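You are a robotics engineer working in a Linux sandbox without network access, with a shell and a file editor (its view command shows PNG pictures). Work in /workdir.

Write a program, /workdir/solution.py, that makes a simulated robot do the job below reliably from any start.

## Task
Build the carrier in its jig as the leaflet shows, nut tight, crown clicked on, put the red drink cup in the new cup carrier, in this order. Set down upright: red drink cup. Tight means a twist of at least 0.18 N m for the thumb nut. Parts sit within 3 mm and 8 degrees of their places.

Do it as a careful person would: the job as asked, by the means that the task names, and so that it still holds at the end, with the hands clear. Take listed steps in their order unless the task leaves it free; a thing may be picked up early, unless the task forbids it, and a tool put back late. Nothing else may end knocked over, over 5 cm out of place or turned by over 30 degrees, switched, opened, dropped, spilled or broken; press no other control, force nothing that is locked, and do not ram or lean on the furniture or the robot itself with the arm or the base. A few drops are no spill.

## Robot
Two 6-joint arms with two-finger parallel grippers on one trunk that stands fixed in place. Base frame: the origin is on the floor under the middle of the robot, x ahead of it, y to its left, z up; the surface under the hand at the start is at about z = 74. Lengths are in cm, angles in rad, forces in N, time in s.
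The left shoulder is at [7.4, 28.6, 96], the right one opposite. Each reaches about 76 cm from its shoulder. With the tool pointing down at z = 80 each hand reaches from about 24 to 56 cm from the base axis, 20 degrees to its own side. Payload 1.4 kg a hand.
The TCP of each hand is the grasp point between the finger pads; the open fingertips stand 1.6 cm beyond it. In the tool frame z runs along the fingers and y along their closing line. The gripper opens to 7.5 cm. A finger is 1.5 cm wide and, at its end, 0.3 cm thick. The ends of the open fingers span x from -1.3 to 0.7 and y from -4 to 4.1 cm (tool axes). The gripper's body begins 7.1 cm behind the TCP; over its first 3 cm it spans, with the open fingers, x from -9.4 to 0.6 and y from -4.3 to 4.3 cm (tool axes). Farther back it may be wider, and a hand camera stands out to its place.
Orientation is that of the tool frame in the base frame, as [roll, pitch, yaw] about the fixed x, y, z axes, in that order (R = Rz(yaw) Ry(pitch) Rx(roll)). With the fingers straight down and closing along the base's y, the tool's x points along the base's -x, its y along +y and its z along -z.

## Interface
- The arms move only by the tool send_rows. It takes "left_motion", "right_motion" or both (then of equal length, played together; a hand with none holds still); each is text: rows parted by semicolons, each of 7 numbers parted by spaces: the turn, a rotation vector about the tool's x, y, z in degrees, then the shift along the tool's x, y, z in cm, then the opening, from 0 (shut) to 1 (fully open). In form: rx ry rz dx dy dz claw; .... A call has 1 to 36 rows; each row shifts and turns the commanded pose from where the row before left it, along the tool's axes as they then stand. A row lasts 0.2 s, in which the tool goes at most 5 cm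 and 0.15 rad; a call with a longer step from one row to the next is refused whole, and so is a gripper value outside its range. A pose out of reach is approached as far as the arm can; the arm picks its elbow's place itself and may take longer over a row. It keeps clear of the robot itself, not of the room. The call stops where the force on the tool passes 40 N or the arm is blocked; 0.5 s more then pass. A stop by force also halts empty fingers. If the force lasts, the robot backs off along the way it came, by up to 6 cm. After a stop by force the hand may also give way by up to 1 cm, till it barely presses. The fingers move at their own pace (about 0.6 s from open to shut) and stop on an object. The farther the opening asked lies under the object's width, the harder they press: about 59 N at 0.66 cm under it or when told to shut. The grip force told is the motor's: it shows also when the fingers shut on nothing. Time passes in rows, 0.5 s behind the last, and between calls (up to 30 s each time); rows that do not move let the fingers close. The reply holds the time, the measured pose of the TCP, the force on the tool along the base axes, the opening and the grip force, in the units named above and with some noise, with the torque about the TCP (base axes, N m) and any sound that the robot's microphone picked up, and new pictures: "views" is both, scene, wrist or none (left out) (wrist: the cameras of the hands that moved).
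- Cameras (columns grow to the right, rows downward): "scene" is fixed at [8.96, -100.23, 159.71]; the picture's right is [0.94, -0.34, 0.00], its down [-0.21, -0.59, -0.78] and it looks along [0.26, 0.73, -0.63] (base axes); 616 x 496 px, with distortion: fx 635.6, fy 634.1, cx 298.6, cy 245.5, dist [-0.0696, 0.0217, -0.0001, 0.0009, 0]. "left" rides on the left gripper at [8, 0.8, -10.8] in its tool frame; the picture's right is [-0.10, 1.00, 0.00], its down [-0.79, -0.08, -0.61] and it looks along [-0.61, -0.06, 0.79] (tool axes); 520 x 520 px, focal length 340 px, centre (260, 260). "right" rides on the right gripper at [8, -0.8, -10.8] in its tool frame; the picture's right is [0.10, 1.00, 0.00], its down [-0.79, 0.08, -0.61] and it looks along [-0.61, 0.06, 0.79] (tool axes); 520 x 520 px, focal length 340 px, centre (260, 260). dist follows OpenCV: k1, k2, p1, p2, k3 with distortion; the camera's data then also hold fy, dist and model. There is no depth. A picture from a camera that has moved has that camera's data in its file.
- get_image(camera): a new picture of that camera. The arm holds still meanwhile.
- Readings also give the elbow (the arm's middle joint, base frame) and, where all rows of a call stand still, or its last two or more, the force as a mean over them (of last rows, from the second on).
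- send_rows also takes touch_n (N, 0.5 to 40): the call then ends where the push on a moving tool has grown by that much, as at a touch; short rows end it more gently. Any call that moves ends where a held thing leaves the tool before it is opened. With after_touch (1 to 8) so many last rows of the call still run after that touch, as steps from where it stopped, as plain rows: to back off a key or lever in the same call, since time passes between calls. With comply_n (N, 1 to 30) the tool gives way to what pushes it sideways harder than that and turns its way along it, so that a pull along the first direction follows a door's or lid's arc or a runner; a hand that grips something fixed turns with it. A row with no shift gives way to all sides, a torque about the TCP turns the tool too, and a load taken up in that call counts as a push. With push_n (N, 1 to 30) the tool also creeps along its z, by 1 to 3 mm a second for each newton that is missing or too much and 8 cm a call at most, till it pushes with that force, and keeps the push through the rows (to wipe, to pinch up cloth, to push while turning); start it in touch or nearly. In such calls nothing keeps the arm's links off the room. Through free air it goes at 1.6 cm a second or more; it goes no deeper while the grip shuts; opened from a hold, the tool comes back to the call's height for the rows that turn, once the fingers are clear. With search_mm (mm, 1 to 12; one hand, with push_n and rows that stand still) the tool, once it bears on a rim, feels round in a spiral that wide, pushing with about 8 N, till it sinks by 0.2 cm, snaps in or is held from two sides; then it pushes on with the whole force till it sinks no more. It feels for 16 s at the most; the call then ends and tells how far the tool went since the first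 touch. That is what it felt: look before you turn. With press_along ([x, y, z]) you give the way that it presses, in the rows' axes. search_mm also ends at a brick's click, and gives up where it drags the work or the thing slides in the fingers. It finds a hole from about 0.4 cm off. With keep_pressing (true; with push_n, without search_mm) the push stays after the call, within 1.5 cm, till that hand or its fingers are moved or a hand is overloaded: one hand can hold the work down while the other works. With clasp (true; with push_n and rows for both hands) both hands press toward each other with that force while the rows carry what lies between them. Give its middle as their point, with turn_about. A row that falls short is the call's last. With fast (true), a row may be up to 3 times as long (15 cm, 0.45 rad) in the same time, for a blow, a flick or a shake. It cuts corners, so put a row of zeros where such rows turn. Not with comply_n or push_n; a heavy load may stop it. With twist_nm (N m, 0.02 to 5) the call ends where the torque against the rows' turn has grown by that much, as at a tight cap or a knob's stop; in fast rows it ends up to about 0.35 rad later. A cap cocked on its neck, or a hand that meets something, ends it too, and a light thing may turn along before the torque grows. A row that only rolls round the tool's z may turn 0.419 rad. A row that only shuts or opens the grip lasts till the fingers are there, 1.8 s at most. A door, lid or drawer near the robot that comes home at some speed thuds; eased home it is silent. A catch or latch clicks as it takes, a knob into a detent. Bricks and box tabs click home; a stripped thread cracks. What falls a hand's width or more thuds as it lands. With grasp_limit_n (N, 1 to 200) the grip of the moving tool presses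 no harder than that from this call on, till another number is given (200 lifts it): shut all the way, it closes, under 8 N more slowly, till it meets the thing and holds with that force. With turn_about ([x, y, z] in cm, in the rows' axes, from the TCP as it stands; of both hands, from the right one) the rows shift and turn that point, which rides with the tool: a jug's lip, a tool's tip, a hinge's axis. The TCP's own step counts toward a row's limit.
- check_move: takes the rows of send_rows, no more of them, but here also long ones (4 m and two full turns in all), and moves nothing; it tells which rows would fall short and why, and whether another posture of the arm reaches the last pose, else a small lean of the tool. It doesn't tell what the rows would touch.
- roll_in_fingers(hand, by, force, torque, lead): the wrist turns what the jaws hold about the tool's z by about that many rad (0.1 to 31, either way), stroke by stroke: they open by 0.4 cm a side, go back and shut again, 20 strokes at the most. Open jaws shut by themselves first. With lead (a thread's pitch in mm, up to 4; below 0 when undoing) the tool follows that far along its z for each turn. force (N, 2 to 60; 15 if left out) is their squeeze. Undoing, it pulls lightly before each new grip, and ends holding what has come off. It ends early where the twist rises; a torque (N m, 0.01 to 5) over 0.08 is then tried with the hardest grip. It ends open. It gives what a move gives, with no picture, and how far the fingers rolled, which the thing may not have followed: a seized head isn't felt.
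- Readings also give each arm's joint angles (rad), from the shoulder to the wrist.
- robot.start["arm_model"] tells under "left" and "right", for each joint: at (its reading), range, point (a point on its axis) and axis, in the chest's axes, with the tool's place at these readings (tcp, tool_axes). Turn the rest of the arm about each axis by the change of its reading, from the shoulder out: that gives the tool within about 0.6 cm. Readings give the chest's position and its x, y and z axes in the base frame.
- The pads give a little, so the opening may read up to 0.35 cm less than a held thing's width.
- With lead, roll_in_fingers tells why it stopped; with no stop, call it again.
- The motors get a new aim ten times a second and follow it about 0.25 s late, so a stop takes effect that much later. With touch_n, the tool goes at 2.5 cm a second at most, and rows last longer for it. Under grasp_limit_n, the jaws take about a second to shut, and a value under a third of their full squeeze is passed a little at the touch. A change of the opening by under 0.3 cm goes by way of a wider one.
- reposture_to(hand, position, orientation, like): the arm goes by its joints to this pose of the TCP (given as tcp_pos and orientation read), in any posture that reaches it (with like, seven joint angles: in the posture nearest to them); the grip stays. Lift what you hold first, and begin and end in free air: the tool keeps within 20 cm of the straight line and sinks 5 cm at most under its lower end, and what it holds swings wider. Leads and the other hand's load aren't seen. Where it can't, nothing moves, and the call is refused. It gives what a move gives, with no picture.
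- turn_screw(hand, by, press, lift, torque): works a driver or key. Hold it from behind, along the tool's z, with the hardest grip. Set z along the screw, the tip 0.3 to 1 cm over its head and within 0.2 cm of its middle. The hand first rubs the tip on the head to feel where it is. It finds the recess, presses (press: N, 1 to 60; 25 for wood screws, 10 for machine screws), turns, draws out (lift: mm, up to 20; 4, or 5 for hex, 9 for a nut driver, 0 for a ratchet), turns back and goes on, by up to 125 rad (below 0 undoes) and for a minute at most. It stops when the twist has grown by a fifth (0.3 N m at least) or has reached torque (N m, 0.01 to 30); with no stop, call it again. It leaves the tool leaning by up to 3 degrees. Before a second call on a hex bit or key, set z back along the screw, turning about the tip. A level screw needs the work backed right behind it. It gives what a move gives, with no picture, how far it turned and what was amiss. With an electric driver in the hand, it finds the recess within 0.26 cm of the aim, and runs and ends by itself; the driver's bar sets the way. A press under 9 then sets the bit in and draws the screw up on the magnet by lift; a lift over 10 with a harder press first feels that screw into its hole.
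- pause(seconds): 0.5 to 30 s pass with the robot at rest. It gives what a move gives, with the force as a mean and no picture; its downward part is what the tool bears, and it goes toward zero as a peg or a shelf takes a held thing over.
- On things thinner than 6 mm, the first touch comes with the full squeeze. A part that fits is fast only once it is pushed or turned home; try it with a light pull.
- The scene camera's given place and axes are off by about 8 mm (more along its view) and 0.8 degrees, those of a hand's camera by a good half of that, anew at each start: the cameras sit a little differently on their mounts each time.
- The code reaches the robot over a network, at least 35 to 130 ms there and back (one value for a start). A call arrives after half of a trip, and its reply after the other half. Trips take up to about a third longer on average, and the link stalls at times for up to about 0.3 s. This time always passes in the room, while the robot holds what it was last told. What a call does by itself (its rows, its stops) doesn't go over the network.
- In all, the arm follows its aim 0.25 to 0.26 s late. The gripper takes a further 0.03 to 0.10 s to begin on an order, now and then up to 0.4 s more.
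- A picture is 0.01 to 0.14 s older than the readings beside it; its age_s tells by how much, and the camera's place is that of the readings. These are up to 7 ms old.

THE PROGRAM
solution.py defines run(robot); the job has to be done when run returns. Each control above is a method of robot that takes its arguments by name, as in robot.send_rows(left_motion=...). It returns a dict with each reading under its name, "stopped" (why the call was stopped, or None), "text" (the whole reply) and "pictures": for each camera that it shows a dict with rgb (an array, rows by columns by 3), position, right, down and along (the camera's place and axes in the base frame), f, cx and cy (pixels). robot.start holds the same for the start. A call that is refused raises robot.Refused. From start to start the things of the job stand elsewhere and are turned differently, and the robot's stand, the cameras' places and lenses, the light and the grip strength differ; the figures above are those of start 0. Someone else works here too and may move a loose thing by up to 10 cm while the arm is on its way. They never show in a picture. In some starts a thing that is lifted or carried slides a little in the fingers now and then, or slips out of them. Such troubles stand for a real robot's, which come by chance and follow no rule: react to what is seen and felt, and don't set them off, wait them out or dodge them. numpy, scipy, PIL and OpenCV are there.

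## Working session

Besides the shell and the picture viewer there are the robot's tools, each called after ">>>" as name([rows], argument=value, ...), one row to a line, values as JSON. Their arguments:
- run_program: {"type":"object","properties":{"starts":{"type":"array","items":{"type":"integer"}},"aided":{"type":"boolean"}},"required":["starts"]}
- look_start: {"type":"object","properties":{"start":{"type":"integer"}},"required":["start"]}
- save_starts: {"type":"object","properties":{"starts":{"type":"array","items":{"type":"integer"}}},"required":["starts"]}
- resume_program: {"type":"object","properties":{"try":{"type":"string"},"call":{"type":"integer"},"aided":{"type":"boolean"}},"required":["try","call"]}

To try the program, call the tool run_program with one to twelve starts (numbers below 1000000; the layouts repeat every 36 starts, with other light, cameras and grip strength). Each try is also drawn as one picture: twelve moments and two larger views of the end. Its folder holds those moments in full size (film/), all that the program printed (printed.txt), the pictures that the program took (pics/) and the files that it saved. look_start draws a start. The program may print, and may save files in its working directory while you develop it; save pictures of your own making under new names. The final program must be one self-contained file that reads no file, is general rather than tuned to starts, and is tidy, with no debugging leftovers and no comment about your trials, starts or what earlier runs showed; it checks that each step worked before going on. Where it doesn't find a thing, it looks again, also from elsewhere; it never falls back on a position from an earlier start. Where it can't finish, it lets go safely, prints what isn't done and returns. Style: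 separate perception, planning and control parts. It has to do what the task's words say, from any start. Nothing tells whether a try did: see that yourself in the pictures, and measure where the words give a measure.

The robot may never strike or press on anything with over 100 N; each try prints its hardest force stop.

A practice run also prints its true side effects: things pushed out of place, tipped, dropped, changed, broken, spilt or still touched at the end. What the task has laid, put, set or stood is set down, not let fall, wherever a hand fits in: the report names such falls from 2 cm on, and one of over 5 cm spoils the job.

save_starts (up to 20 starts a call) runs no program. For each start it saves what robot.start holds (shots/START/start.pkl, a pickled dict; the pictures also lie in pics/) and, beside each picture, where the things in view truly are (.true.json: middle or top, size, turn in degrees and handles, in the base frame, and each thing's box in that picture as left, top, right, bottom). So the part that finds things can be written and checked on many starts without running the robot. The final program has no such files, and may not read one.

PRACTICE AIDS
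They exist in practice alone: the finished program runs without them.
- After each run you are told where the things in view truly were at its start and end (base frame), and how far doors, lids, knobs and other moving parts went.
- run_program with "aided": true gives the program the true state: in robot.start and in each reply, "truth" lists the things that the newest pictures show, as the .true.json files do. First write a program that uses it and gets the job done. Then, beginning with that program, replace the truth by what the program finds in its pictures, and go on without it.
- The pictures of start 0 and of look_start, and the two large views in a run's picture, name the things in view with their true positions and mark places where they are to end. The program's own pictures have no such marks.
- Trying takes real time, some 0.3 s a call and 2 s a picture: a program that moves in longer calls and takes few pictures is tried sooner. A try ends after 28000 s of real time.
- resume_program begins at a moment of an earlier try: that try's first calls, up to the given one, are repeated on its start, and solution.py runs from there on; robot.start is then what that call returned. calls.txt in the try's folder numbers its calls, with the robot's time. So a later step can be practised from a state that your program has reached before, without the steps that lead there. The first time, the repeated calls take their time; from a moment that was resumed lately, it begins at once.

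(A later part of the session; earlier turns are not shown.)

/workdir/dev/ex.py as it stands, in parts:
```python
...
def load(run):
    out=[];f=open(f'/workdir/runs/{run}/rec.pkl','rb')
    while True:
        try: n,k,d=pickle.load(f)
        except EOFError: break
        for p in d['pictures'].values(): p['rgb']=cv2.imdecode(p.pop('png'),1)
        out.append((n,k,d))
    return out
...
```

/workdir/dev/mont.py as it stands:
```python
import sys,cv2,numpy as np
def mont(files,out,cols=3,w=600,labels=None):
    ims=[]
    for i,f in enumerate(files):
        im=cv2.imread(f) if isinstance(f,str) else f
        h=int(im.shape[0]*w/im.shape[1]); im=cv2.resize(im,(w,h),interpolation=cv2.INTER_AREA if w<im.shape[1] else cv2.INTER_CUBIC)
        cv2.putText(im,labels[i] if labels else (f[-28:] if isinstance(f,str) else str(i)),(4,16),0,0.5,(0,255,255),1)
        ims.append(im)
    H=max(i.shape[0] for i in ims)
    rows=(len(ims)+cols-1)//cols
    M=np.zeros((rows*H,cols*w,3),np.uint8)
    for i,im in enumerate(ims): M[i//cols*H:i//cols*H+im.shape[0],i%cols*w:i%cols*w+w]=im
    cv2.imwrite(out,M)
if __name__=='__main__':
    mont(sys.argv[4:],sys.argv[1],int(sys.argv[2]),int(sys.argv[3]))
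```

>>> run_program(starts=[3,4,9,18,25,26,30,33], aided=true)

```text
start 3: the program ran to its end; ended at 37 s after 16 calls; force stops 0; side effects: none; picture: runs/007_start3/film.png
truly, at the start (base frame, cm): carrier jig middle [39.5, 5.0, 74.8], turned -90.0 degrees; carrier sole middle [42.0, 40.3, 77.7], turned -82.0 degrees; ballast weight middle [30.0, 38.0, 75.7], turned -82.0 degrees; sensor magnet middle [19.6, 17.5, 75.0], turned 134.0 degrees; sensor magnet middle [21.9, 38.5, 75.0], turned 65.0 degrees; carrier shell middle [44.4, 26.7, 77.2], turned -82.0 degrees; washer middle [30.6, -9.3, 76.2], turned -94.0 degrees; thumb nut middle [21.1, -3.1, 74.8], turned -43.0 degrees; carrier crown middle [50.2, -22.5, 76.7], turned -163.0 degrees; red drink cup middle [30.4, -29.0, 78.1], turned -151.0 degrees; new cup carrier top [50.3, -22.6, 77.5], turned -163.0 degrees; crown parts board middle [37.4, -13.3, 75.0], turned -94.0 degrees; sole parts board middle [38.3, 32.7, 74.6], turned -82.0 degrees
truly, at the end (base frame, cm): carrier jig middle [39.5, 5.0, 74.8], turned -90.0 degrees; carrier sole middle [42.0, 40.3, 77.7], turned -82.0 degrees; ballast weight middle [30.0, 38.0, 75.7], turned -82.0 degrees; sensor magnet middle [19.6, 17.5, 75.0], turned 134.0 degrees; sensor magnet middle [21.9, 38.5, 75.0], turned 65.0 degrees; carrier shell middle [44.4, 26.7, 77.2], turned -82.0 degrees; thumb nut middle [21.1, -3.1, 74.8], turned -43.0 degrees; carrier crown middle [50.2, -22.5, 76.7], turned -163.0 degrees; red drink cup middle [30.4, -29.0, 78.1], turned -151.0 degrees; sole parts board middle [38.3, 32.7, 74.6], turned -82.0 degrees; crown parts board middle [37.4, -13.3, 75.0], turned -94.0 degrees
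0206
go       t11.1 q-c [ 0.22 -0.94  0.86  0.97 -1.09  0.77] moved [-14.73   6.3   -6.42  -8.02   1.78  -9.  ] tau [ 0.25  0.47  1.13  0.86 -0.17  0.06] z 101.34 F [-3.1, 1.1, -1.7] 
[ 36.77  31.56 101.21] 0.31971150259479697
go       t13.7 q-c [ 0.43  0.75 -0.18  0.73  1.18  1.22] moved [-35.92 -12.38  16.1   -3.67  -0.4  -10.37] tau [ 0.01 -0.24 -1.14 -0.82 -0.02  0.06] z 100.92 F [3.6, 0.0, 1.7] 
[48.03 33.51 99.33] 0.5582178445840955
go       t15.4 q-c [ 0.13 -0.85  1.01  1.16  0.33 -0.04] moved [ -1.89  13.18 -10.89 -13.24   0.11  -0.11] tau [ 0.3   0.62  1.15  0.8  -0.12  0.04] z 99.22 F [-2.6, -1.0, -1.6] 
[47.01 14.38 99.33] 0.5280277034954912
go       t17.8 q-c [-0.18 -0.62  0.24 -0.34 -1.14 -0.87] moved [25.5   4.41 -6.59  0.23 -0.29  1.72] tau [-0.15  0.51  1.46  1.15  0.03 -0.11] z 99.7 F [-4.2, 2.2, -1.8] 
go       t21.2 q-c [ 0.36  1.35 -0.95 -0.95  1.13  0.57] moved [-58.27 -26.99  29.51  16.79  -0.69  -7.39] tau [-0.02 -0.06 -0.71 -0.63  0.03  0.04] z 99.87 F [2.0, 1.4, 0.5] 
[ 24.33 -31.2  102.08] 0.09288062058758362
go       t22.5 q-c [-0.35  0.98 -1.21 -0.69 -0.4  -0.88] moved [10.43 -5.39 -0.23  4.7  -0.11  9.  ] tau [-0.19 -0.25 -0.68 -0.31  0.24 -0.15] z 102.22 F [1.2, -1.5, 1.7] 
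[ 25.24  -6.4  102.08] 0.08353245668702503
go       t25.3 q-c [-0.01 -0.71  0.81 -0.94 -1.06 -0.85] moved [ 51.91  24.29 -24.18   0.29   1.15  26.53] tau [ 0.08  0.61  1.31  0.72  0.02 -0.11] z 102.11 F [-2.2, -2.6, -3.0] 
[ 36.84  -9.76 101.21] 0.259603024637693
go       t27.3 q-c [ 0.18 -0.59  0.35  1.47 -1.1   0.67] moved [-15.01   5.67  -5.9   -7.68   1.55  -9.  ] tau [ 0.16  0.77  1.32  0.82 -0.12  0.02] z 101.37 F [-2.8, -1.3, -2.6] 
[ 36.77 -31.56 101.21] 0.31990555780765684
go       t29.9 q-c [ 0.09  1.21 -0.54  0.92  1.16  0.65] moved [-36.21 -12.32  16.33  -4.01  -0.4  -10.83] tau [-0.01  0.1  -0.65 -0.63  0.04  0.03] z 100.77 F [2.9, -0.1, 0.4] 
[ 48.03 -33.51  99.33] 0.5584058045176193
go       t31.6 q-c [ 0.2  -1.25  1.22  1.29  0.31 -0.6 ] moved [ -1.49  12.32 -10.31 -13.29   0.11  -0.11] tau [ 0.03  0.44  1.44  1.2   0.01 -0.04] z 99.39 F [-4.4, 0.4, -1.3] 
[ 47.01 -14.38  99.33] 0.5278778205967749
go       t34.0 q-c [-0.28 -1.46  1.49 -0.57 -0.87 -0.91] moved [25.32  4.01 -5.61 -0.11  0.    2.23] tau [-0.02  0.88  1.88  1.35  0.04 -0.09] z 99.59 F [-4.8, -2.0, -2.7] 
go       t37.4 q-c [ 0.36  0.88 -0.49 -1.23  1.3   0.92] moved [-58.16 -26.7   28.82  16.73  -0.8   -6.99] tau [ 0.14 -0.36 -1.2  -0.7  -0.06  0.05] z 99.82 F [2.8, -1.3, 2.2]

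start 4: the program ran to its end; ended at 37 s after 16 calls; force stops 0; side effects: none; picture: runs/007_start4/film.png
truly, at the start (base frame, cm): carrier jig middle [49.5, 5.0, 74.8], turned -90.0 degrees; carrier sole middle [56.6, 35.6, 77.7], turned -107.0 degrees; ballast weight middle [44.7, 38.7, 75.7], turned -107.0 degrees; sensor magnet middle [34.7, -7.6, 75.0], turned 128.0 degrees; sensor magnet middle [40.7, 23.7, 75.4], turned -107.0 degrees; carrier shell middle [53.0, 22.3, 77.2], turned -107.0 degrees; washer middle [46.4, -12.8, 76.2], turned -76.0 degrees; thumb nut middle [35.1, 10.2, 74.8], turned 107.0 degrees; carrier crown middle [56.4, -14.4, 77.0], turned -5.0 degrees; red drink cup middle [56.1, -32.3, 78.1], turned -40.0 degrees; new cup carrier top [56.4, -14.4, 77.8], turned -5.0 degrees; sole parts board middle [50.0, 30.3, 74.6], turned -107.0 degrees; crown parts board middle [54.0, -14.5, 75.0], turned -76.0 degrees
truly, at the end (base frame, cm): carrier jig middle [49.5, 5.0, 74.8], turned -90.0 degrees; carrier sole middle [56.6, 35.6, 77.7], turned -107.0 degrees; ballast weight middle [44.7, 38.7, 75.7], turned -107.0 degrees; sensor magnet middle [40.7, 23.7, 75.4], turned -107.0 degrees; carrier shell middle [53.0, 22.3, 77.2], turned -107.0 degrees; washer middle [46.4, -12.8, 76.2], turned -76.0 degrees; carrier crown middle [56.4, -14.4, 77.0], turned -5.0 degrees; red drink cup middle [56.1, -32.3, 78.1], turned -40.0 degrees; new cup carrier top [56.4, -14.4, 77.8], turned -5.0 degrees; sole parts board middle [50.0, 30.3, 74.6], turned -107.0 degrees
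893402
go       t10.8 q-c [ 0.22 -1.14  0.71  1.66 -1.09  0.61] moved [-14.9    5.16  -5.27  -7.62   1.66  -9.11] tau [-0.11  0.47  1.35  1.08 -0.   -0.02] z 101.55 F [-3.3, 2.5, -1.9] 
[ 36.77  31.56 101.21] 0.318229464224576
go       t13.3 q-c [-0.27  0.97 -0.1   1.05  0.89  0.29] moved [-36.61 -11.97  16.39  -4.07  -0.69 -11.12] tau [ 0.22 -0.21 -1.08 -0.81 -0.08  0.06] z 100.76 F [3.5, -0.6, 1.5] 
[48.03 33.51 99.33] 0.5564823829719756
go       t15.1 q-c [ 0.41 -1.08  0.99  1.81  0.04 -0.62] moved [ -0.92  12.72 -11.   -12.89   0.11   0.23] tau [ 0.41  0.63  1.1   0.73 -0.18 -0.04] z 99.37 F [-2.4, -1.0, -1.7] 
[47.01 14.38 99.33] 0.5260578010714938
go       t17.5 q-c [-0.18 -1.33  1.46 -0.05 -1.43 -0.98] moved [25.21  3.95 -5.39 -0.11 -0.29  2.18] tau [ 0.06  1.02  1.68  1.08 -0.05 -0.06] z 99.54 F [-3.6, 1.4, -2.8] 
go       t20.9 q-c [ 0.09  1.72 -1.14 -1.2   1.13  0.59] moved [-58.5  -25.95  28.19  16.21  -0.4   -7.22] tau [-0.02 -0.13 -1.03 -0.84  0.05 -0.  ] z 99.82 F [2.6, 2.1, 1.0] 
[ 24.33 -31.2  102.08] 0.09113891087456483
go       t22.3 q-c [-0.3   0.98 -0.7  -0.96 -0.4  -0.7 ] moved [ 9.91 -5.33  0.11  7.1  -0.11  9.22] tau [-0.2   0.04 -0.52 -0.6   0.19 -0.08] z 102.06 F [2.1, -1.3, 0.1] 
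[ 25.24  -6.4  102.08] 0.08152573887951964
go       t25.1 q-c [-0.24 -1.12  0.94 -0.82 -1.   -0.63] moved [ 51.62  23.84 -24.52   0.69   1.2   26.59] tau [-0.03  0.53  1.35  0.84  0.09 -0.12] z 102.27 F [-2.2, -3.1, -2.8] 
[ 36.84  -9.76 101.21] 0.2574886396321292
go       t27.1 q-c [ 0.39 -1.02  0.9   1.58 -0.74  0.78] moved [-14.55   5.67  -5.5   -7.68   1.83  -9.11] tau [-0.19  0.68  1.75  1.33  0.06 -0.06] z 101.37 F [-4.0, -3.3, -2.7] 
[ 36.77 -31.56 101.21] 0.3178346279124453
go       t29.7 q-c [ 0.36  1.15 -0.48  1.31  0.89  0.92] moved [-36.15 -11.92  15.81  -3.72  -1.03 -10.66] tau [ 0.2  -0.19 -0.67 -0.43 -0.07  0.07] z 100.87 F [2.0, 0.7, 1.2] 
[ 48.03 -33.51  99.33] 0.5561092065018021
go       t31.5 q-c [ 0.63 -0.9   0.72  1.85  0.04 -0.17] moved [ -1.32  12.72 -10.89 -13.12   0.11   0.06] tau [-0.08  0.72  1.79  1.38  0.02 -0.01] z 99.42 F [-5.0, 0.2, -2.1] 
[ 47.01 -14.38  99.33] 0.5256851579723796
go       t33.9 q-c [ 0.05 -1.78  2.22 -0.07 -0.86 -0.36] moved [25.21  3.32 -4.35 -0.17  0.29  2.35] tau [-0.15  0.44  1.36  1.1   0.04 -0.08] z 99.43 F [-3.9, -2.0, -1.5] 
go       t37.3 q-c [ 0.32  0.98 -0.66 -1.22  1.01  0.42] moved [-58.5  -26.24  27.9   16.21  -1.09  -8.02] tau [ 0.28 -0.07 -0.58 -0.49 -0.18  0.09] z 99.9 F [2.3, -0.1, 0.5]

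start 9: the program ran to its end; ended at 36 s after 16 calls; force stops 0; side effects: none; picture: runs/007_start9/film.png
truly, at the start (base frame, cm): carrier jig middle [44.5, 5.0, 74.8], turned -90.0 degrees; carrier sole middle [53.5, 38.5, 77.7], turned -107.0 degrees; ballast weight middle [41.6, 41.7, 75.7], turned -107.0 degrees; sensor magnet middle [31.1, 1.5, 75.0], turned -106.0 degrees; sensor magnet middle [27.7, 8.7, 75.0], turned -8.0 degrees; carrier shell middle [49.7, 25.2, 77.2], turned -107.0 degrees; washer middle [35.5, -12.8, 76.2], turned -92.0 degrees; thumb nut middle [53.7, -20.9, 76.0], turned -104.0 degrees; carrier crown middle [35.2, -29.8, 75.8], turned 119.0 degrees; red drink cup middle [58.9, -32.2, 78.1], turned -142.0 degrees; new cup carrier top [35.2, -29.8, 76.6], turned 119.0 degrees; crown parts board middle [42.4, -16.6, 75.0], turned -92.0 degrees; sole parts board middle [46.8, 33.2, 74.6], turned -107.0 degrees
truly, at the end (base frame, cm): carrier jig middle [44.5, 5.0, 74.8], turned -90.0 degrees; carrier sole middle [53.5, 38.5, 77.7], turned -107.0 degrees; ballast weight middle [41.6, 41.7, 75.7], turned -107.0 degrees; carrier shell middle [49.7, 25.2, 77.2], turned -107.0 degrees; thumb nut middle [53.7, -20.9, 76.0], turned -104.0 degrees; carrier crown middle [35.2, -29.8, 75.8], turned 119.0 degrees; red drink cup middle [58.9, -32.2, 78.1], turned -142.0 degrees; new cup carrier top [35.2, -29.8, 76.6], turned 119.0 degrees; sole parts board middle [46.8, 33.2, 74.6], turned -107.0 degrees; crown parts board middle [42.4, -16.6, 75.0], turned -92.0 degrees
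24696597
go       t9.9 q-c [ 0.07 -0.85  0.97  1.12 -0.87  0.85] moved [-14.84   6.13  -5.61  -7.96   1.38  -8.59] tau [ 0.28  0.31  0.92  0.75 -0.18  0.02] z 101.28 F [-2.8, 0.9, -1.2] 
[ 36.77  31.56 101.21] 0.3185939547072647
go       t12.5 q-c [ 0.4   1.95 -1.5   1.76  1.    0.96] moved [-35.81 -11.29  14.73  -2.81  -0.8  -10.71] tau [ 0.19 -0.19 -1.   -0.73 -0.11  0.09] z 100.88 F [3.3, -0.6, 1.5] 
[48.03 33.51 99.33] 0.5570942867370261
go       t14.3 q-c [ 0.62 -0.61  0.77  1.44  0.03 -0.06] moved [ -1.38  12.2   -9.8  -13.98   0.     0.11] tau [-0.32  0.76  1.52  1.07  0.12 -0.  ] z 99.24 F [-3.8, 0.4, -2.1] 
[47.01 14.38 99.33] 0.5266983291937684
go       t16.6 q-c [-0.5  -1.15  0.95 -0.53 -1.04 -1.13] moved [24.69  3.67 -5.67 -0.23  0.11  1.49] tau [ 0.08  1.04  1.8   1.2  -0.03 -0.03] z 99.72 F [-4.1, 1.4, -2.9] 
go       t20.0 q-c [ 0.22  0.86 -0.4  -1.59  0.84  0.44] moved [-58.1  -26.99  29.39  16.33  -1.09  -7.28] tau [ 0.29 -0.19 -0.8  -0.62 -0.18  0.08] z 99.8 F [2.6, 0.3, 0.9] 
[ 24.33 -31.2  102.08] 0.0915241379107774
go       t21.4 q-c [-0.44  0.6   0.   -1.74 -0.57 -0.62] moved [10.08 -5.67  0.63  3.84 -0.11  9.22] tau [ 0.14 -0.21 -1.02 -0.72 -0.09 -0.04] z 101.88 F [2.8, 0.3, 1.7] 
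[ 25.24  -6.4  102.08] 0.08236815841156298
go       t24.1 q-c [-0.02 -1.07  0.73 -0.66 -0.89 -0.58] moved [ 52.02  24.29 -25.44   1.6    1.49  26.59] tau [-0.11  0.76  1.41  0.68  0.15 -0.12] z 102.37 F [-1.7, -2.9, -3.6] 
[ 36.84  -9.76 101.21] 0.2585494536520758
go       t26.1 q-c [ 0.69 -1.24  0.94  1.7  -0.7   0.96] moved [-14.5    5.39  -5.21  -7.73   1.78  -9.  ] tau [ 0.12  0.82  1.4   0.88 -0.11 -0.01] z 101.49 F [-2.8, -1.5, -2.7] 
[ 36.77 -31.56 101.21] 0.3186833246839882
go       t28.7 q-c [ 0.63  1.45 -0.84  1.08  1.17  0.96] moved [-36.21 -11.4   15.41  -4.07  -0.8  -10.83] tau [-0.02 -0.12 -1.19 -0.99  0.04  0.05] z 100.82 F [4.2, -0.1, 1.3] 
[ 48.03 -33.51  99.33] 0.5573187485143356
go       t30.5 q-c [ 0.33 -1.51  1.55  1.46  0.03 -0.24] moved [ -1.89  11.8   -9.68 -13.29  -0.17  -0.06] tau [ 0.03  0.78  1.68  1.22  0.03 -0.03] z 99.39 F [-4.3, 0.4, -2.2] 
[ 47.01 -14.38  99.33] 0.5269426974649252
go       t32.9 q-c [-0.21 -1.71  1.39 -0.51 -1.16 -0.9 ] moved [25.27  4.01 -6.02 -0.23  0.    1.89] tau [ 0.21  0.58  1.46  1.11 -0.09 -0.03] z 99.86 F [-4.2, -1.2, -1.9] 
go       t36.3 q-c [ 0.22  1.97 -1.62 -1.3   0.84  0.55] moved [-58.38 -25.32  27.73  16.62  -0.97  -7.39] tau [ 0.23 -0.22 -0.89 -0.68 -0.12  0.02] z 99.91 F [2.5, -0.8, 1.0]

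start 18: the program ran to its end; ended at 38 s after 16 calls; force stops 0; side effects: none; picture: runs/007_start18/film.png
truly, at the start (base frame, cm): carrier jig middle [49.5, -5.0, 74.8], turned -90.0 degrees; carrier sole middle [55.0, 25.2, 77.7], turned -86.0 degrees; ballast weight middle [42.8, 23.8, 75.7], turned -86.0 degrees; sensor magnet middle [37.2, -3.0, 75.0], turned 160.0 degrees; sensor magnet middle [32.6, 14.5, 75.0], turned -16.0 degrees; carrier shell middle [56.5, 11.5, 77.2], turned -86.0 degrees; washer middle [39.9, -18.4, 76.2], turned -94.0 degrees; thumb nut middle [31.5, -25.1, 74.8], turned 153.0 degrees; carrier crown middle [58.9, -29.6, 76.8], turned 94.0 degrees; red drink cup middle [41.8, -44.2, 78.1], turned -9.0 degrees; new cup carrier top [59.1, -29.6, 77.6], turned 94.0 degrees; crown parts board middle [46.7, -22.4, 75.0], turned -94.0 degrees; sole parts board middle [50.8, 17.9, 74.6], turned -86.0 degrees
truly, at the end (base frame, cm): carrier jig middle [49.5, -5.0, 74.8], turned -90.0 degrees; carrier sole middle [55.0, 25.2, 77.7], turned -86.0 degrees; ballast weight middle [42.8, 23.8, 75.7], turned -86.0 degrees; sensor magnet middle [37.2, -3.0, 75.0], turned 160.0 degrees; sensor magnet middle [32.6, 14.5, 75.0], turned -16.0 degrees; carrier shell middle [56.5, 11.5, 77.2], turned -86.0 degrees; thumb nut middle [31.5, -25.1, 74.8], turned 153.0 degrees; carrier crown middle [58.9, -29.6, 76.8], turned 94.0 degrees; red drink cup middle [41.8, -44.2, 78.1], turned -9.0 degrees; new cup carrier top [59.1, -29.6, 77.6], turned 94.0 degrees; crown parts board middle [46.7, -22.4, 75.0], turned -94.0 degrees
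3781750584888
go       t11.0 q-c [ 0.23 -1.13  1.65  0.6  -0.74  0.5 ] moved [-14.61   5.39  -5.21  -8.82   1.49  -9.22] tau [ 0.16  0.41  0.77  0.55 -0.11  0.03] z 101.11 F [-1.8, 0.6, -1.2] 
[ 36.77  31.56 101.21] 0.3187630450111749
go       t13.6 q-c [ 0.03  1.14 -0.52  0.74  0.78  0.53] moved [-36.33 -11.8   15.01  -3.32  -1.15 -10.77] tau [-0.19 -0.37 -1.35 -0.94  0.11 -0.01] z 100.88 F [3.9, 0.8, 2.1] 
[48.03 33.51 99.33] 0.5568262967041155
go       t15.4 q-c [ 0.13 -1.03  1.43  1.03 -0.07 -0.44] moved [ -1.49  12.61 -10.14 -13.35   0.11   0.17] tau [-0.31  0.48  1.51  1.23  0.15 -0.11] z 99.13 F [-4.7, 0.5, -1.5] 
[47.01 14.38 99.33] 0.5264454300638075
go       t17.8 q-c [ 0.17 -0.92  0.8  -0.66 -0.62 -0.46] moved [25.84  4.3  -6.47  0.06  0.63  2.52] tau [ 0.15  0.66  1.63  1.24 -0.11 -0.06] z 99.64 F [-4.6, 1.6, -2.1] 
go       t21.2 q-c [ 0.5   1.3  -0.98 -1.56  0.84  1.12] moved [-58.44 -26.76  28.99  16.44  -1.49  -7.22] tau [ 0.18 -0.42 -0.99 -0.55 -0.14  0.09] z 99.87 F [2.2, 0.5, 1.9] 
[ 24.33 -31.2  102.08] 0.09226561397880761
go       t22.6 q-c [-0.55  0.93 -1.12 -1.01 -0.05 -1.25] moved [10.6  -5.56  0.29  6.82 -0.17  9.11] tau [ 0.19 -0.13 -0.79 -0.57 -0.14 -0.01] z 102.22 F [2.3, 0.6, 1.3] 
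[ 25.24  -6.4  102.08] 0.08266259723332725
go       t25.4 q-c [-0.2  -1.47  1.68 -1.04 -1.17 -1.05] moved [ 51.91  23.55 -23.38   0.52   0.69  26.7 ] tau [ 0.22  0.57  1.39  0.82 -0.08 -0.1 ] z 102.13 F [-2.8, -2.6, -3.0] 
[ 36.84  -9.76 101.21] 0.2586464419087193
go       t27.4 q-c [ 0.21 -1.71  2.04  0.9  -1.09  0.7 ] moved [-14.78   5.33  -5.1   -8.14   1.66  -8.77] tau [-0.08  0.61  1.36  0.97 -0.04  0.03] z 101.26 F [-3.0, -2.1, -2.2] 
[ 36.77 -31.56 101.21] 0.31904225201148595
go       t30.1 q-c [0.11 0.76 0.13 0.7  1.   1.07] moved [-36.21 -11.63  15.3   -3.67  -0.57 -10.43] tau [ 0.27 -0.16 -1.03 -0.77 -0.16  0.11] z 100.72 F [3.5, 0.9, 1.4] 
[ 48.03 -33.51  99.33] 0.5573359190615009
go       t31.9 q-c [ 0.39 -1.3   1.62  1.11  0.31 -0.24] moved [ -1.32  12.72 -10.6  -13.24   0.29  -0.17] tau [ 0.28  0.96  1.63  1.05 -0.11  0.03] z 99.21 F [-3.5, 1.0, -2.6] 
[ 47.01 -14.38  99.33] 0.5268390658901072
go       t34.3 q-c [ 0.03 -1.1   0.5  -0.29 -1.26 -0.77] moved [25.44  4.41 -6.99  0.34 -0.4   2.01] tau [ 0.05  0.76  1.35  0.9  -0.06 -0.04] z 99.9 F [-3.1, -1.2, -2.2] 
go       t37.7 q-c [ 0.3   1.23 -0.92 -1.1   1.3   0.91] moved [-58.5  -26.7   29.39  16.56  -0.4   -7.1 ] tau [ 0.15 -0.2  -1.09 -0.86 -0.04  0.06] z 99.89 F [3.1, -1.4, 1.2]

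start 25: the program ran to its end; ended at 37 s after 16 calls; force stops 0; side effects: none; picture: runs/007_start25/film.png
truly, at the start (base frame, cm): carrier jig middle [44.5, 0.0, 74.8], turned -90.0 degrees; carrier sole middle [53.7, 32.3, 77.7], turned -94.0 degrees; ballast weight middle [27.9, 2.4, 74.5], turned 74.0 degrees; sensor magnet middle [30.2, 17.5, 75.0], turned 111.0 degrees; sensor magnet middle [34.2, 6.8, 75.0], turned 179.0 degrees; carrier shell middle [53.2, 18.6, 77.2], turned -94.0 degrees; washer middle [35.5, -15.2, 76.2], turned -85.0 degrees; thumb nut middle [40.2, -30.0, 74.8], turned 153.0 degrees; carrier crown middle [57.7, -21.3, 76.6], turned -78.0 degrees; red drink cup middle [42.1, -44.8, 78.1], turned -33.0 degrees; new cup carrier top [57.8, -21.2, 77.4], turned -78.0 degrees; crown parts board middle [42.8, -18.1, 75.0], turned -85.0 degrees; sole parts board middle [48.5, 25.7, 74.6], turned -94.0 degrees
truly, at the end (base frame, cm): carrier jig middle [44.5, 0.0, 74.8], turned -90.0 degrees; carrier sole middle [53.7, 32.3, 77.7], turned -94.0 degrees; ballast weight middle [27.9, 2.4, 74.5], turned 74.0 degrees; sensor magnet middle [30.2, 17.5, 75.0], turned 111.0 degrees; sensor magnet middle [34.2, 6.8, 75.0], turned 179.0 degrees; carrier shell middle [53.2, 18.6, 77.2], turned -94.0 degrees; washer middle [35.5, -15.2, 76.2], turned -85.0 degrees; thumb nut middle [40.2, -30.0, 74.8], turned 153.0 degrees; carrier crown middle [57.7, -21.3, 76.6], turned -78.0 degrees; red drink cup middle [42.1, -44.8, 78.1], turned -33.0 degrees; new cup carrier top [57.8, -21.2, 77.4], turned -78.0 degrees; sole parts board middle [48.5, 25.7, 74.6], turned -94.0 degrees; crown parts board middle [42.8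, -18.1, 75.0], turned -85.0 degrees
76793547945626
go       t9.6 q-c [-0.06 -1.24  1.11  1.19 -0.99  0.67] moved [-15.53   5.1   -4.93  -8.48   1.49  -9.45] tau [ 0.23  0.21  0.99  0.91 -0.17  0.08] z 101.44 F [-3.3, 1.2, -1.0] 
[ 36.77  31.56 101.21] 0.3184023499352613
go       t12.2 q-c [ 0.28  0.86 -0.4   0.83  1.16  0.91] moved [-35.75 -12.03  15.76  -3.84  -0.52 -10.54] tau [-0.12 -0.54 -1.6  -1.04  0.15  0.01] z 100.94 F [4.3, 0.5, 2.8] 
[48.03 33.51 99.33] 0.556534270792792
go       t14.0 q-c [ 0.06 -1.48  2.24  0.38  0.3  -0.22] moved [ -1.83  12.43  -9.45 -14.09   0.11   0.  ] tau [ 0.41  0.58  1.52  1.17 -0.16  0.05] z 99.12 F [-4.2, -1.4, -1.7] 
[47.01 14.38 99.33] 0.5258189072859809
go       t16.5 q-c [-0.23 -1.25  1.56 -1.15 -1.16 -0.8 ] moved [25.5   4.47 -6.59  0.23 -0.29  1.95] tau [-0.4   0.75  1.85  1.4   0.13 -0.12] z 99.52 F [-4.8, 3.0, -2.4] 
go       t19.9 q-c [-0.05  1.43 -1.02 -0.79  1.    0.63] moved [-58.56 -26.41  28.3   17.7   -0.8   -7.33] tau [ 0.06 -0.33 -1.21 -0.79 -0.02  0.06] z 99.85 F [2.8, 1.6, 1.9] 
[ 24.33 -31.2  102.08] 0.09160694934913871
go       t21.3 q-c [-0.85  0.29  0.65 -0.88 -0.28 -1.26] moved [ 9.8  -6.3  -0.4   6.7  -0.11  8.88] tau [-0.25  0.12  0.3   0.08  0.2  -0.08] z 101.7 F [-0.6, -1.4, -1.0] 
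[ 25.24  -6.4  102.08] 0.08223159994698426
go       t24.1 q-c [-0.44 -1.06  1.42 -0.67 -1.06 -0.71] moved [ 52.02  24.52 -25.32   0.74   1.03  27.1 ] tau [-0.15  0.38  1.19  0.81  0.19 -0.16] z 102.06 F [-1.8, -3.3, -2.2] 
[ 36.84  -9.76 101.21] 0.258260085812797
go       t26.2 q-c [ 0.37 -1.15  0.7   1.8  -0.96  0.81] moved [-14.38   5.5   -6.19  -7.62   1.66  -9.  ] tau [-0.05  0.48  1.37  1.1   0.01 -0.03] z 101.56 F [-3.4, -2.4, -1.9] 
[ 36.77 -31.56 101.21] 0.318335791273032
go       t28.8 q-c [0.81 0.58 0.29 0.54 1.13 0.97] moved [-35.7  -12.32  16.73  -4.7   -0.57 -10.66] tau [ 0.21 -0.31 -1.17 -0.8  -0.07  0.05] z 100.82 F [3.5, 0.6, 1.9] 
[ 48.03 -33.51  99.33] 0.5566152584642909
go       t30.6 q-c [ 0.56 -1.31  1.44  1.47  0.22 -0.19] moved [ -1.83  12.89 -10.94 -12.72   0.06   0.  ] tau [ 0.47  0.69  1.63  1.21 -0.16  0.04] z 99.26 F [-4.3, 1.5, -2.0] 
[ 47.01 -14.38  99.33] 0.5264356498580713
go       t33.0 q-c [-0.03 -1.87  2.38 -0.31 -0.84 -0.44] moved [25.21  3.61 -4.87 -0.06  0.11  2.29] tau [-0.04  1.08  1.76  1.14 -0.01 -0.1 ] z 99.39 F [-3.6, -1.7, -2.9] 
go       t36.5 q-c [ 0.82  0.78 -0.72 -1.19  1.24  0.98] moved [-57.93 -26.3   27.62  16.5   -0.86  -7.39] tau [ 0.05 -0.19 -0.88 -0.6  -0.    0.09] z 99.99 F [2.3, -1.1, 1.3]

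start 26: the program ran to its end; ended at 36 s after 16 calls; force stops 0; side effects: none; picture: runs/007_start26/film.png
truly, at the start (base frame, cm): carrier jig middle [54.5, -5.0, 74.8], turned -90.0 degrees; carrier sole middle [60.6, 29.4, 77.7], turned -100.0 degrees; ballast weight middle [48.4, 31.1, 75.7], turned -100.0 degrees; sensor magnet middle [39.1, 0.7, 75.0], turned -75.0 degrees; sensor magnet middle [37.9, 28.8, 75.0], turned 86.0 degrees; carrier shell middle [58.5, 15.7, 77.2], turned -100.0 degrees; washer middle [46.5, -20.7, 76.2], turned -114.0 degrees; thumb nut middle [49.4, -46.5, 74.8], turned 110.0 degrees; carrier crown middle [40.3, -35.9, 75.8], turned 79.0 degrees; red drink cup middle [59.9, -47.0, 78.1], turned 11.0 degrees; new cup carrier top [40.3, -35.9, 76.6], turned 79.0 degrees; crown parts board middle [51.5, -26.7, 75.0], turned -114.0 degrees; sole parts board middle [54.6, 23.4, 74.6], turned -100.0 degrees
truly, at the end (base frame, cm): carrier jig middle [54.5, -5.0, 74.8], turned -90.0 degrees; carrier sole middle [60.6, 29.4, 77.7], turned -100.0 degrees; ballast weight middle [48.4, 31.1, 75.7], turned -100.0 degrees; sensor magnet middle [39.1, 0.7, 75.0], turned -75.0 degrees; sensor magnet middle [37.9, 28.8, 75.0], turned 86.0 degrees; carrier shell middle [58.5, 15.7, 77.2], turned -100.0 degrees; washer middle [46.5, -20.7, 76.2], turned -114.0 degrees; thumb nut middle [49.4, -46.5, 74.8], turned 110.0 degrees; carrier crown middle [40.3, -35.9, 75.8], turned 79.0 degrees; red drink cup middle [59.9, -47.0, 78.1], turned 11.0 degrees; new cup carrier top [40.3, -35.9, 76.6], turned 79.0 degrees; crown parts board middle [51.5, -26.7, 75.0], turned -114.0 degrees; sole parts board middle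 [54.6, 23.4, 74.6], turned -100.0 degrees
547936
go       t9.3 q-c [ 0.38 -0.76  0.78  1.27 -0.98  0.7 ] moved [-14.04   5.9   -6.42  -8.19   1.78  -8.59] tau [ 0.25  0.37  0.98  0.77 -0.17  0.03] z 101.32 F [-2.8, 1.0, -1.4] 
[ 36.77  31.56 101.21] 0.3193277151950644
go       t11.9 q-c [ 0.52  0.89 -0.42  0.71  1.17  0.91] moved [-35.98 -12.43  15.99  -4.01  -0.52 -10.6 ] tau [ 0.2  -0.24 -1.06 -0.78 -0.12  0.11] z 100.91 F [3.3, -0.7, 1.5] 
[48.03 33.51 99.33] 0.5577643587978227
go       t13.7 q-c [ 0.51 -1.16  1.06  1.37  0.2  -0.35] moved [ -1.6   12.72 -10.6  -13.01   0.    -0.11] tau [ 0.45  0.67  1.39  0.98 -0.16  0.05] z 99.42 F [-3.4, -1.4, -1.9] 
[47.01 14.38 99.33] 0.5273874314953617
go       t16.1 q-c [-0.2  -1.18  1.01 -0.37 -1.03 -0.6 ] moved [25.1   4.18 -5.9   0.   -0.06  2.29] tau [ 0.13  0.42  1.62  1.38 -0.09 -0.03] z 99.68 F [-5.3, 1.8, -1.6] 
go       t19.5 q-c [ 0.37  0.95 -0.82 -0.97  1.01  0.7 ] moved [-58.21 -26.87  28.93  16.79  -0.92  -7.51] tau [ 0.28 -0.25 -0.99 -0.64 -0.17  0.11] z 99.96 F [3.0, 0.5, 1.6] 
[ 24.33 -31.2  102.08] 0.0927661192825191
go       t20.9 q-c [-0.19  0.73 -0.66 -1.5  -0.28 -0.94] moved [10.54 -5.73  0.29  3.78  0.    9.05] tau [-0.13 -0.22 -0.68 -0.39  0.15 -0.08] z 102.05 F [1.4, -1.0, 1.4] 
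[ 25.24  -6.4  102.08] 0.08346263798296838
go       t23.7 q-c [-0.09 -0.69  0.58 -0.94 -1.   -0.65] moved [ 51.68  24.52 -24.92   1.09   1.09  26.81] tau [ 0.09  0.21  0.9   0.65 -0.   -0.1 ] z 102.19 F [-2.0, -2.3, -1.6] 
[ 36.84  -9.76 101.21] 0.2595018136119791
go       t25.7 q-c [ 0.21 -1.11  1.05  1.58 -0.75  0.76] moved [-14.9    5.16  -4.98  -7.56   1.83  -9.11] tau [-0.19  0.24  1.04  0.96  0.02  0.  ] z 101.35 F [-2.7, -2.3, -1.0] 
[ 36.77 -31.56 101.21] 0.319683440599843
go       t28.3 q-c [ 0.12  1.69 -1.42  1.82  1.12  0.8 ] moved [-36.21 -11.29  14.73  -3.21  -0.8  -10.77] tau [ 0.1  -0.41 -1.05 -0.58 -0.03  0.05] z 100.89 F [2.7, 0.3, 2.2] 
[ 48.03 -33.51  99.33] 0.5580682942817654
go       t30.1 q-c [ 0.11 -1.17  1.04  1.56  0.21 -0.46] moved [ -1.6   11.92  -9.63 -13.92   0.06  -0.11] tau [-0.27  0.69  1.21  0.81  0.09 -0.06] z 99.35 F [-2.7, -0.5, -1.8] 
[ 47.01 -14.38  99.33] 0.5276885251086145
go       t32.5 q-c [-0.19 -1.59  1.8  -0.07 -0.98 -1.  ] moved [25.5   3.78 -5.1   0.11  0.    2.01] tau [-0.11  0.48  1.29  1.03  0.03 -0.04] z 99.47 F [-3.6, -1.7, -1.5] 
go       t35.9 q-c [-0.19  1.12 -0.84 -1.35  0.84  0.19] moved [-58.79 -26.3   28.13  16.1   -1.15  -7.62] tau [ 0.07 -0.29 -0.64 -0.31 -0.02  0.08] z 99.89 F [1.3, -0.3, 1.4]

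start 30: the program ran to its end; ended at 37 s after 16 calls; force stops 0; side effects: none; picture: runs/007_start30/film.png
truly, at the start (base frame, cm): carrier jig middle [49.5, 15.0, 74.8], turned -90.0 degrees; carrier sole middle [52.8, 52.0, 77.7], turned -71.0 degrees; ballast weight middle [41.3, 47.6, 75.7], turned -71.0 degrees; sensor magnet middle [32.5, 37.1, 75.0], turned 169.0 degrees; sensor magnet middle [37.5, 18.7, 75.0], turned -80.0 degrees; carrier shell middle [57.6, 39.1, 77.2], turned -71.0 degrees; washer middle [47.5, -2.6, 76.2], turned -83.0 degrees; thumb nut middle [42.2, -10.9, 75.2], turned -57.0 degrees; carrier crown middle [68.6, -13.9, 76.5], turned -1.0 degrees; red drink cup middle [38.0, -24.8, 78.1], turned 115.0 degrees; new cup carrier top [68.6, -14.0, 77.3], turned -1.0 degrees; sole parts board middle [50.5, 43.9, 74.6], turned -71.0 degrees; crown parts board middle [54.9, -5.2, 75.0], turned -83.0 degrees
truly, at the end (base frame, cm): carrier jig middle [49.5, 15.0, 74.8], turned -90.0 degrees; carrier sole middle [52.8, 52.0, 77.7], turned -71.0 degrees; ballast weight middle [41.3, 47.6, 75.7], turned -71.0 degrees; sensor magnet middle [32.5, 37.1, 75.0], turned 169.0 degrees; sensor magnet middle [37.5, 18.7, 75.0], turned -80.0 degrees; carrier shell middle [57.6, 39.1, 77.2], turned -71.0 degrees; washer middle [47.5, -2.6, 76.2], turned -83.0 degrees; carrier crown middle [68.6, -13.9, 76.5], turned -1.0 degrees; red drink cup middle [38.0, -24.8, 78.1], turned 115.0 degrees; new cup carrier top [68.6, -14.0, 77.3], turned -1.0 degrees; sole parts board middle [50.5, 43.9, 74.6], turned -71.0 degrees
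039540303
go       t9.8 q-c [ 0.19 -1.08  1.09  1.23 -0.98  1.15] moved [-15.01   5.56  -5.5   -7.96   1.66  -8.42] tau [-0.    0.64  1.17  0.75 -0.06 -0.03] z 101.3 F [-2.3, 1.6, -2.2] 
[ 36.77  31.56 101.21] 0.318484039589388
go       t12.4 q-c [ 0.12  1.2  -0.8   0.95  1.17  0.79] moved [-36.21 -11.8   15.3   -3.72  -0.52 -11.17] tau [ 0.1  -0.28 -1.09 -0.77 -0.04  0.07] z 100.93 F [3.3, -0.3, 1.7] 
[48.03 33.51 99.33] 0.55704942226304
go       t14.2 q-c [ 0.34 -0.73  0.38  1.73  0.2  -0.35] moved [ -1.38  12.83 -10.89 -12.89   0.     0.  ] tau [ 0.12  0.59  1.42  1.05 -0.01 -0.01] z 99.48 F [-3.9, -0.6, -1.8] 
[47.01 14.38 99.33] 0.5266921189449814
go       t16.7 q-c [ 0.03 -0.87  0.56  0.1  -1.04 -0.78] moved [25.5   4.07 -5.67  0.11 -0.06  2.12] tau [-0.1   0.36  0.89  0.67  0.03 -0.07] z 99.66 F [-2.4, 1.3, -1.2] 
go       t20.1 q-c [ 0.1   1.14 -1.02 -0.8   1.01  0.83] moved [-58.73 -26.99  29.16  16.5   -0.92  -7.22] tau [ 0.17 -0.21 -1.02 -0.75 -0.07  0.04] z 99.97 F [2.8, 1.2, 1.3] 
[ 24.33 -31.2  102.08] 0.09110081802762182
go       t21.5 q-c [-0.59  0.46 -0.46 -1.19 -0.17 -1.23] moved [10.94 -5.39 -0.17  4.7  -0.11 10.89] tau [-0.22  0.05 -0.53 -0.56  0.22 -0.08] z 102.12 F [2.1, -1.4, 0.3] 
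[ 25.24  -6.4  102.08] 0.081785691486703
go       t24.3 q-c [-0.11 -1.08  1.46 -1.5  -1.18 -0.67] moved [ 52.08  24.41 -24.24   0.23   0.8   27.1 ] tau [-0.15  0.32  0.74  0.43  0.12 -0.13] z 102.02 F [-0.7, -2.0, -1.6] 
[ 36.84  -9.76 101.21] 0.2579201495364778
go       t26.3 q-c [ 0.37 -1.37  1.23  1.26 -1.09  0.87] moved [-14.73   5.27  -5.67  -7.33   1.66  -9.  ] tau [-0.03  0.23  0.91  0.78 -0.02  0.  ] z 101.46 F [-2.5, -1.7, -1.1] 
[ 36.77 -31.56 101.21] 0.31811724623385484
go       t28.9 q-c [ 0.35  1.32 -0.67  1.22  1.11  0.91] moved [-36.15 -11.4   15.3   -3.5   -0.46 -10.77] tau [ 0.08 -0.3  -1.26 -0.88 -0.03  0.06] z 100.88 F [3.9, 0.2, 2.0] 
[ 48.03 -33.51  99.33] 0.5566826026859251
go       t30.7 q-c [ 0.63 -1.02  0.97  1.42  0.21 -0.17] moved [ -1.32  12.43 -10.43 -13.46   0.06   0.06] tau [ 0.35  0.67  1.62  1.21 -0.12  0.03] z 99.39 F [-4.4, 1.2, -2.0] 
[ 47.01 -14.38  99.33] 0.5262968490788047
go       t33.1 q-c [ 0.03 -1.44  1.15 -0.66 -0.98 -1.  ] moved [25.21  3.78 -5.67 -0.34  0.    1.72] tau [-0.03  0.76  1.78  1.33 -0.04 -0.08] z 99.84 F [-4.7, -2.1, -2.4] 
go       t36.5 q-c [ 0.22  0.97 -1.17 -0.76  1.24  0.6 ] moved [-58.61 -26.59  28.42  17.3   -0.74  -7.22] tau [ 0.15 -0.34 -1.03 -0.65 -0.06  0.1 ] z 100.13 F [2.5, -0.8, 1.7]

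start 33: the program ran to its end; ended at 36 s after 16 calls; force stops 0; side effects: none; picture: runs/007_start33/film.png
truly, at the start (base frame, cm): carrier jig middle [54.5, 15.0, 74.8], turned -90.0 degrees; carrier sole middle [63.1, 49.6, 77.7], turned -90.0 degrees; ballast weight middle [50.8, 49.1, 75.7], turned -90.0 degrees; sensor magnet middle [38.4, 16.9, 75.0], turned 135.0 degrees; sensor magnet middle [43.2, 16.2, 75.0], turned 12.0 degrees; carrier shell middle [63.6, 35.9, 77.2], turned -90.0 degrees; washer middle [44.1, 1.1, 76.2], turned -90.0 degrees; thumb nut middle [44.7, -13.7, 74.8], turned -8.0 degrees; carrier crown middle [58.8, -6.7, 77.0], turned 90.0 degrees; red drink cup middle [48.1, -26.2, 78.1], turned 81.0 degrees; new cup carrier top [58.8, -6.7, 77.8], turned 90.0 degrees; crown parts board middle [51.0, -2.5, 75.0], turned -90.0 degrees; sole parts board middle [58.3, 42.6, 74.6], turned -90.0 degrees
truly, at the end (base frame, cm): carrier jig middle [54.5, 15.0, 74.8], turned -90.0 degrees; carrier sole middle [63.1, 49.6, 77.7], turned -90.0 degrees; ballast weight middle [50.8, 49.1, 75.7], turned -90.0 degrees; sensor magnet middle [38.4, 16.9, 75.0], turned 135.0 degrees; sensor magnet middle [43.2, 16.2, 75.0], turned 12.0 degrees; carrier shell middle [63.6, 35.9, 77.2], turned -90.0 degrees; washer middle [44.1, 1.1, 76.2], turned -90.0 degrees; thumb nut middle [44.7, -13.7, 74.8], turned -8.0 degrees; carrier crown middle [58.8, -6.7, 77.0], turned 90.0 degrees; red drink cup middle [48.1, -26.2, 78.1], turned 81.0 degrees; new cup carrier top [58.8, -6.7, 77.8], turned 90.0 degrees; sole parts board middle [58.3, 42.6, 74.6], turned -90.0 degrees
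145535
go       t9.3 q-c [ 0.47 -1.61  1.91  0.93 -0.7   1.14] moved [-14.78   4.98  -4.87  -7.79   1.66  -8.82] tau [-0.04  0.48  1.23  0.97 -0.04 -0.  ] z 101.26 F [-2.9, 2.0, -1.7] 
[ 36.77  31.56 101.21] 0.3191565725653296
go       t11.9 q-c [ 0.35  1.48 -0.77  1.39  1.12  0.69] moved [-36.27 -11.    14.5   -2.98  -0.86 -11.29] tau [ 0.09 -0.   -1.   -0.89 -0.02  0.05] z 100.84 F [3.9, -0.2, 0.9] 
[48.03 33.51 99.33] 0.5578647806658191
go       t13.7 q-c [ 0.4  -0.4   0.4   1.89  0.15 -0.45] moved [ -1.55  12.89 -10.89 -13.18   0.     0.  ] tau [ 0.18  0.68  1.34  0.94 -0.05 -0.  ] z 99.22 F [-3.3, -0.7, -1.9] 
[47.01 14.38 99.33] 0.5275224347207377
go       t16.1 q-c [-0.27 -1.51  1.61 -0.25 -0.98 -1.01] moved [25.15  3.09 -4.64 -0.4   0.06  2.01] tau [-0.6   0.76  1.59  1.16  0.22 -0.1 ] z 99.54 F [-3.5, 2.9, -2.2] 
go       t19.5 q-c [ 0.25  1.18 -0.8  -1.17  1.13  0.46] moved [-58.33 -26.3   28.3   16.5   -0.86  -7.39] tau [ 0.39 -0.14 -0.88 -0.68 -0.25  0.09] z 99.82 F [3.2, 0.3, 1.0] 
[ 24.33 -31.2  102.08] 0.09184444839573547
go       t20.9 q-c [-0.11  0.66 -0.03 -1.03 -0.57 -0.7 ] moved [11.57 -5.44  0.34  4.81 -0.11 11.63] tau [ 0.15  0.07 -0.17 -0.28 -0.11 -0.02] z 101.83 F [1.0, 0.5, -0.3] 
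[ 25.24  -6.4  102.08] 0.08266384439984598
go       t23.7 q-c [-0.12 -1.68  1.89 -1.04 -0.89 -0.79] moved [ 51.62  23.61 -24.24   0.52   1.49  26.47] tau [-0.    0.33  1.24  0.88  0.02 -0.12] z 102.16 F [-2.4, -3.2, -2.2] 
[ 36.84  -9.76 101.21] 0.258820633043346
go       t25.6 q-c [-0.04 -1.33  1.31  1.14 -0.98  0.58] moved [-15.13   5.9   -6.02  -7.91   1.49  -9.17] tau [-0.34  0.45  1.3   1.01  0.11 -0.07] z 101.32 F [-2.8, -3.0, -1.9] 
[ 36.77 -31.56 101.21] 0.31892979187532533
go       t28.2 q-c [ 0.14  1.58 -1.15  1.15  0.89  0.93] moved [-35.98 -11.17  14.73  -3.44  -0.8  -10.49] tau [ 0.08 -0.35 -1.19 -0.84 -0.04  0.06] z 100.9 F [3.4, 0.2, 1.8] 
[ 48.03 -33.51  99.33] 0.5575692176528448
go       t30.0 q-c [ 0.41 -0.8   0.71  1.47 -0.08 -0.33] moved [ -1.32  12.38 -10.2  -13.35   0.    -0.11] tau [ 0.16  0.65  1.48  1.11 -0.08  0.02] z 99.29 F [-3.9, 0.7, -1.8] 
[ 47.01 -14.38  99.33] 0.5272058006090263
go       t32.4 q-c [-0.2  -1.8   1.86 -0.61 -0.98 -1.17] moved [25.21  3.21 -4.7  -0.34  0.29  1.72] tau [-0.08  0.39  1.39  1.17  0.06 -0.12] z 99.66 F [-4.2, -2.0, -1.4] 
go       t35.8 q-c [ 0.55  1.17 -0.67 -1.17  0.9   0.99] moved [-58.1  -26.01  28.19  16.84  -1.09  -6.7 ] tau [ 0.09 -0.29 -0.92 -0.58 -0.09  0.08] z 99.76 F [2.2, -0.9, 1.5]
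```

```bash
cd /workdir; ls -ld --time-style=full-iso runs/*; ls -l --time-style=full-iso runs/*/rec.pkl
```

```text
drwxr-xr-x 3 agent agent 4096 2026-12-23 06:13:02.304044389 +0000 runs/002_start1
drwxr-xr-x 4 agent agent 4096 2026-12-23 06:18:52.136028679 +0000 runs/004_start6
drwxr-xr-x 4 agent agent 4096 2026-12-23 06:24:36.384013219 +0000 runs/005_start0
drwxr-xr-x 4 agent agent 4096 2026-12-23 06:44:57.763958368 +0000 runs/006_start5
drwxr-xr-x 4 agent agent 4096 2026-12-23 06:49:44.383945497 +0000 runs/007_start18
drwxr-xr-x 4 agent agent 4096 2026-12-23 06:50:12.671944226 +0000 runs/007_start25
drwxr-xr-x 4 agent agent 4096 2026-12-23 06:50:13.455944191 +0000 runs/007_start26
drwxr-xr-x 4 agent agent 4096 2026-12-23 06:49:46.475945403 +0000 runs/007_start3
drwxr-xr-x 4 agent agent 4096 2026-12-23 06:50:10.707944314 +0000 runs/007_start30
drwxr-xr-x 4 agent agent 4096 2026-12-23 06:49:43.155945552 +0000 runs/007_start33
drwxr-xr-x 4 agent agent 4096 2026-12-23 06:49:43.307945545 +0000 runs/007_start4
drwxr-xr-x 4 agent agent 4096 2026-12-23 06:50:12.431944237 +0000 runs/007_start9
-rw-r--r-- 1 agent agent 18314562 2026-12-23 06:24:21.936013868 +0000 runs/005_start0/rec.pkl
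-rw-r--r-- 1 agent agent  1368607 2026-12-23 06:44:47.742748491 +0000 runs/006_start5/rec.pkl
-rw-r--r-- 1 agent agent  4979727 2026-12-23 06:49:38.785175419 +0000 runs/007_start18/rec.pkl
-rw-r--r-- 1 agent agent  5778708 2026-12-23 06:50:06.805545287 +0000 runs/007_start25/rec.pkl
-rw-r--r-- 1 agent agent  5503766 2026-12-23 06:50:07.246105969 +0000 runs/007_start26/rec.pkl
-rw-r--r-- 1 agent agent  5502118 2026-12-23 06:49:40.880614019 +0000 runs/007_start3/rec.pkl
-rw-r--r-- 1 agent agent  6026887 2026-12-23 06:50:04.485073783 +0000 runs/007_start30/rec.pkl
-rw-r--r-- 1 agent agent  5810675 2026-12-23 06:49:37.077145656 +0000 runs/007_start33/rec.pkl
-rw-r--r-- 1 agent agent  5944014 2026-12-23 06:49:37.737218558 +0000 runs/007_start4/rec.pkl
-rw-r--r-- 1 agent agent  5820626 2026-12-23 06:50:06.712736087 +0000 runs/007_start9/rec.pkl
```

```bash
cd /workdir; python3 - <<'E'
import sys; sys.path.insert(0,'dev')
from ex import *
from mont import mont
ims=[];lab=[]
for s,ids in ((30,(3,6,7,11,12,13)),(18,(4,5,8,10,11,14)),(26,(4,6,7,12,13,15)),(9,(3,4,6,10,12,14))):
  L=load(f'007_start{s}')
  for i in ids:
    for c,p in L[i][2]['pictures'].items():
        ims.append(p['rgb'][:400,:,::-1].copy());lab.append(f'{s}:{i}{c}')
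mont(ims,'/workdir/dev/m1.png',6,330,lab)
E
```

```text
(no output)
```

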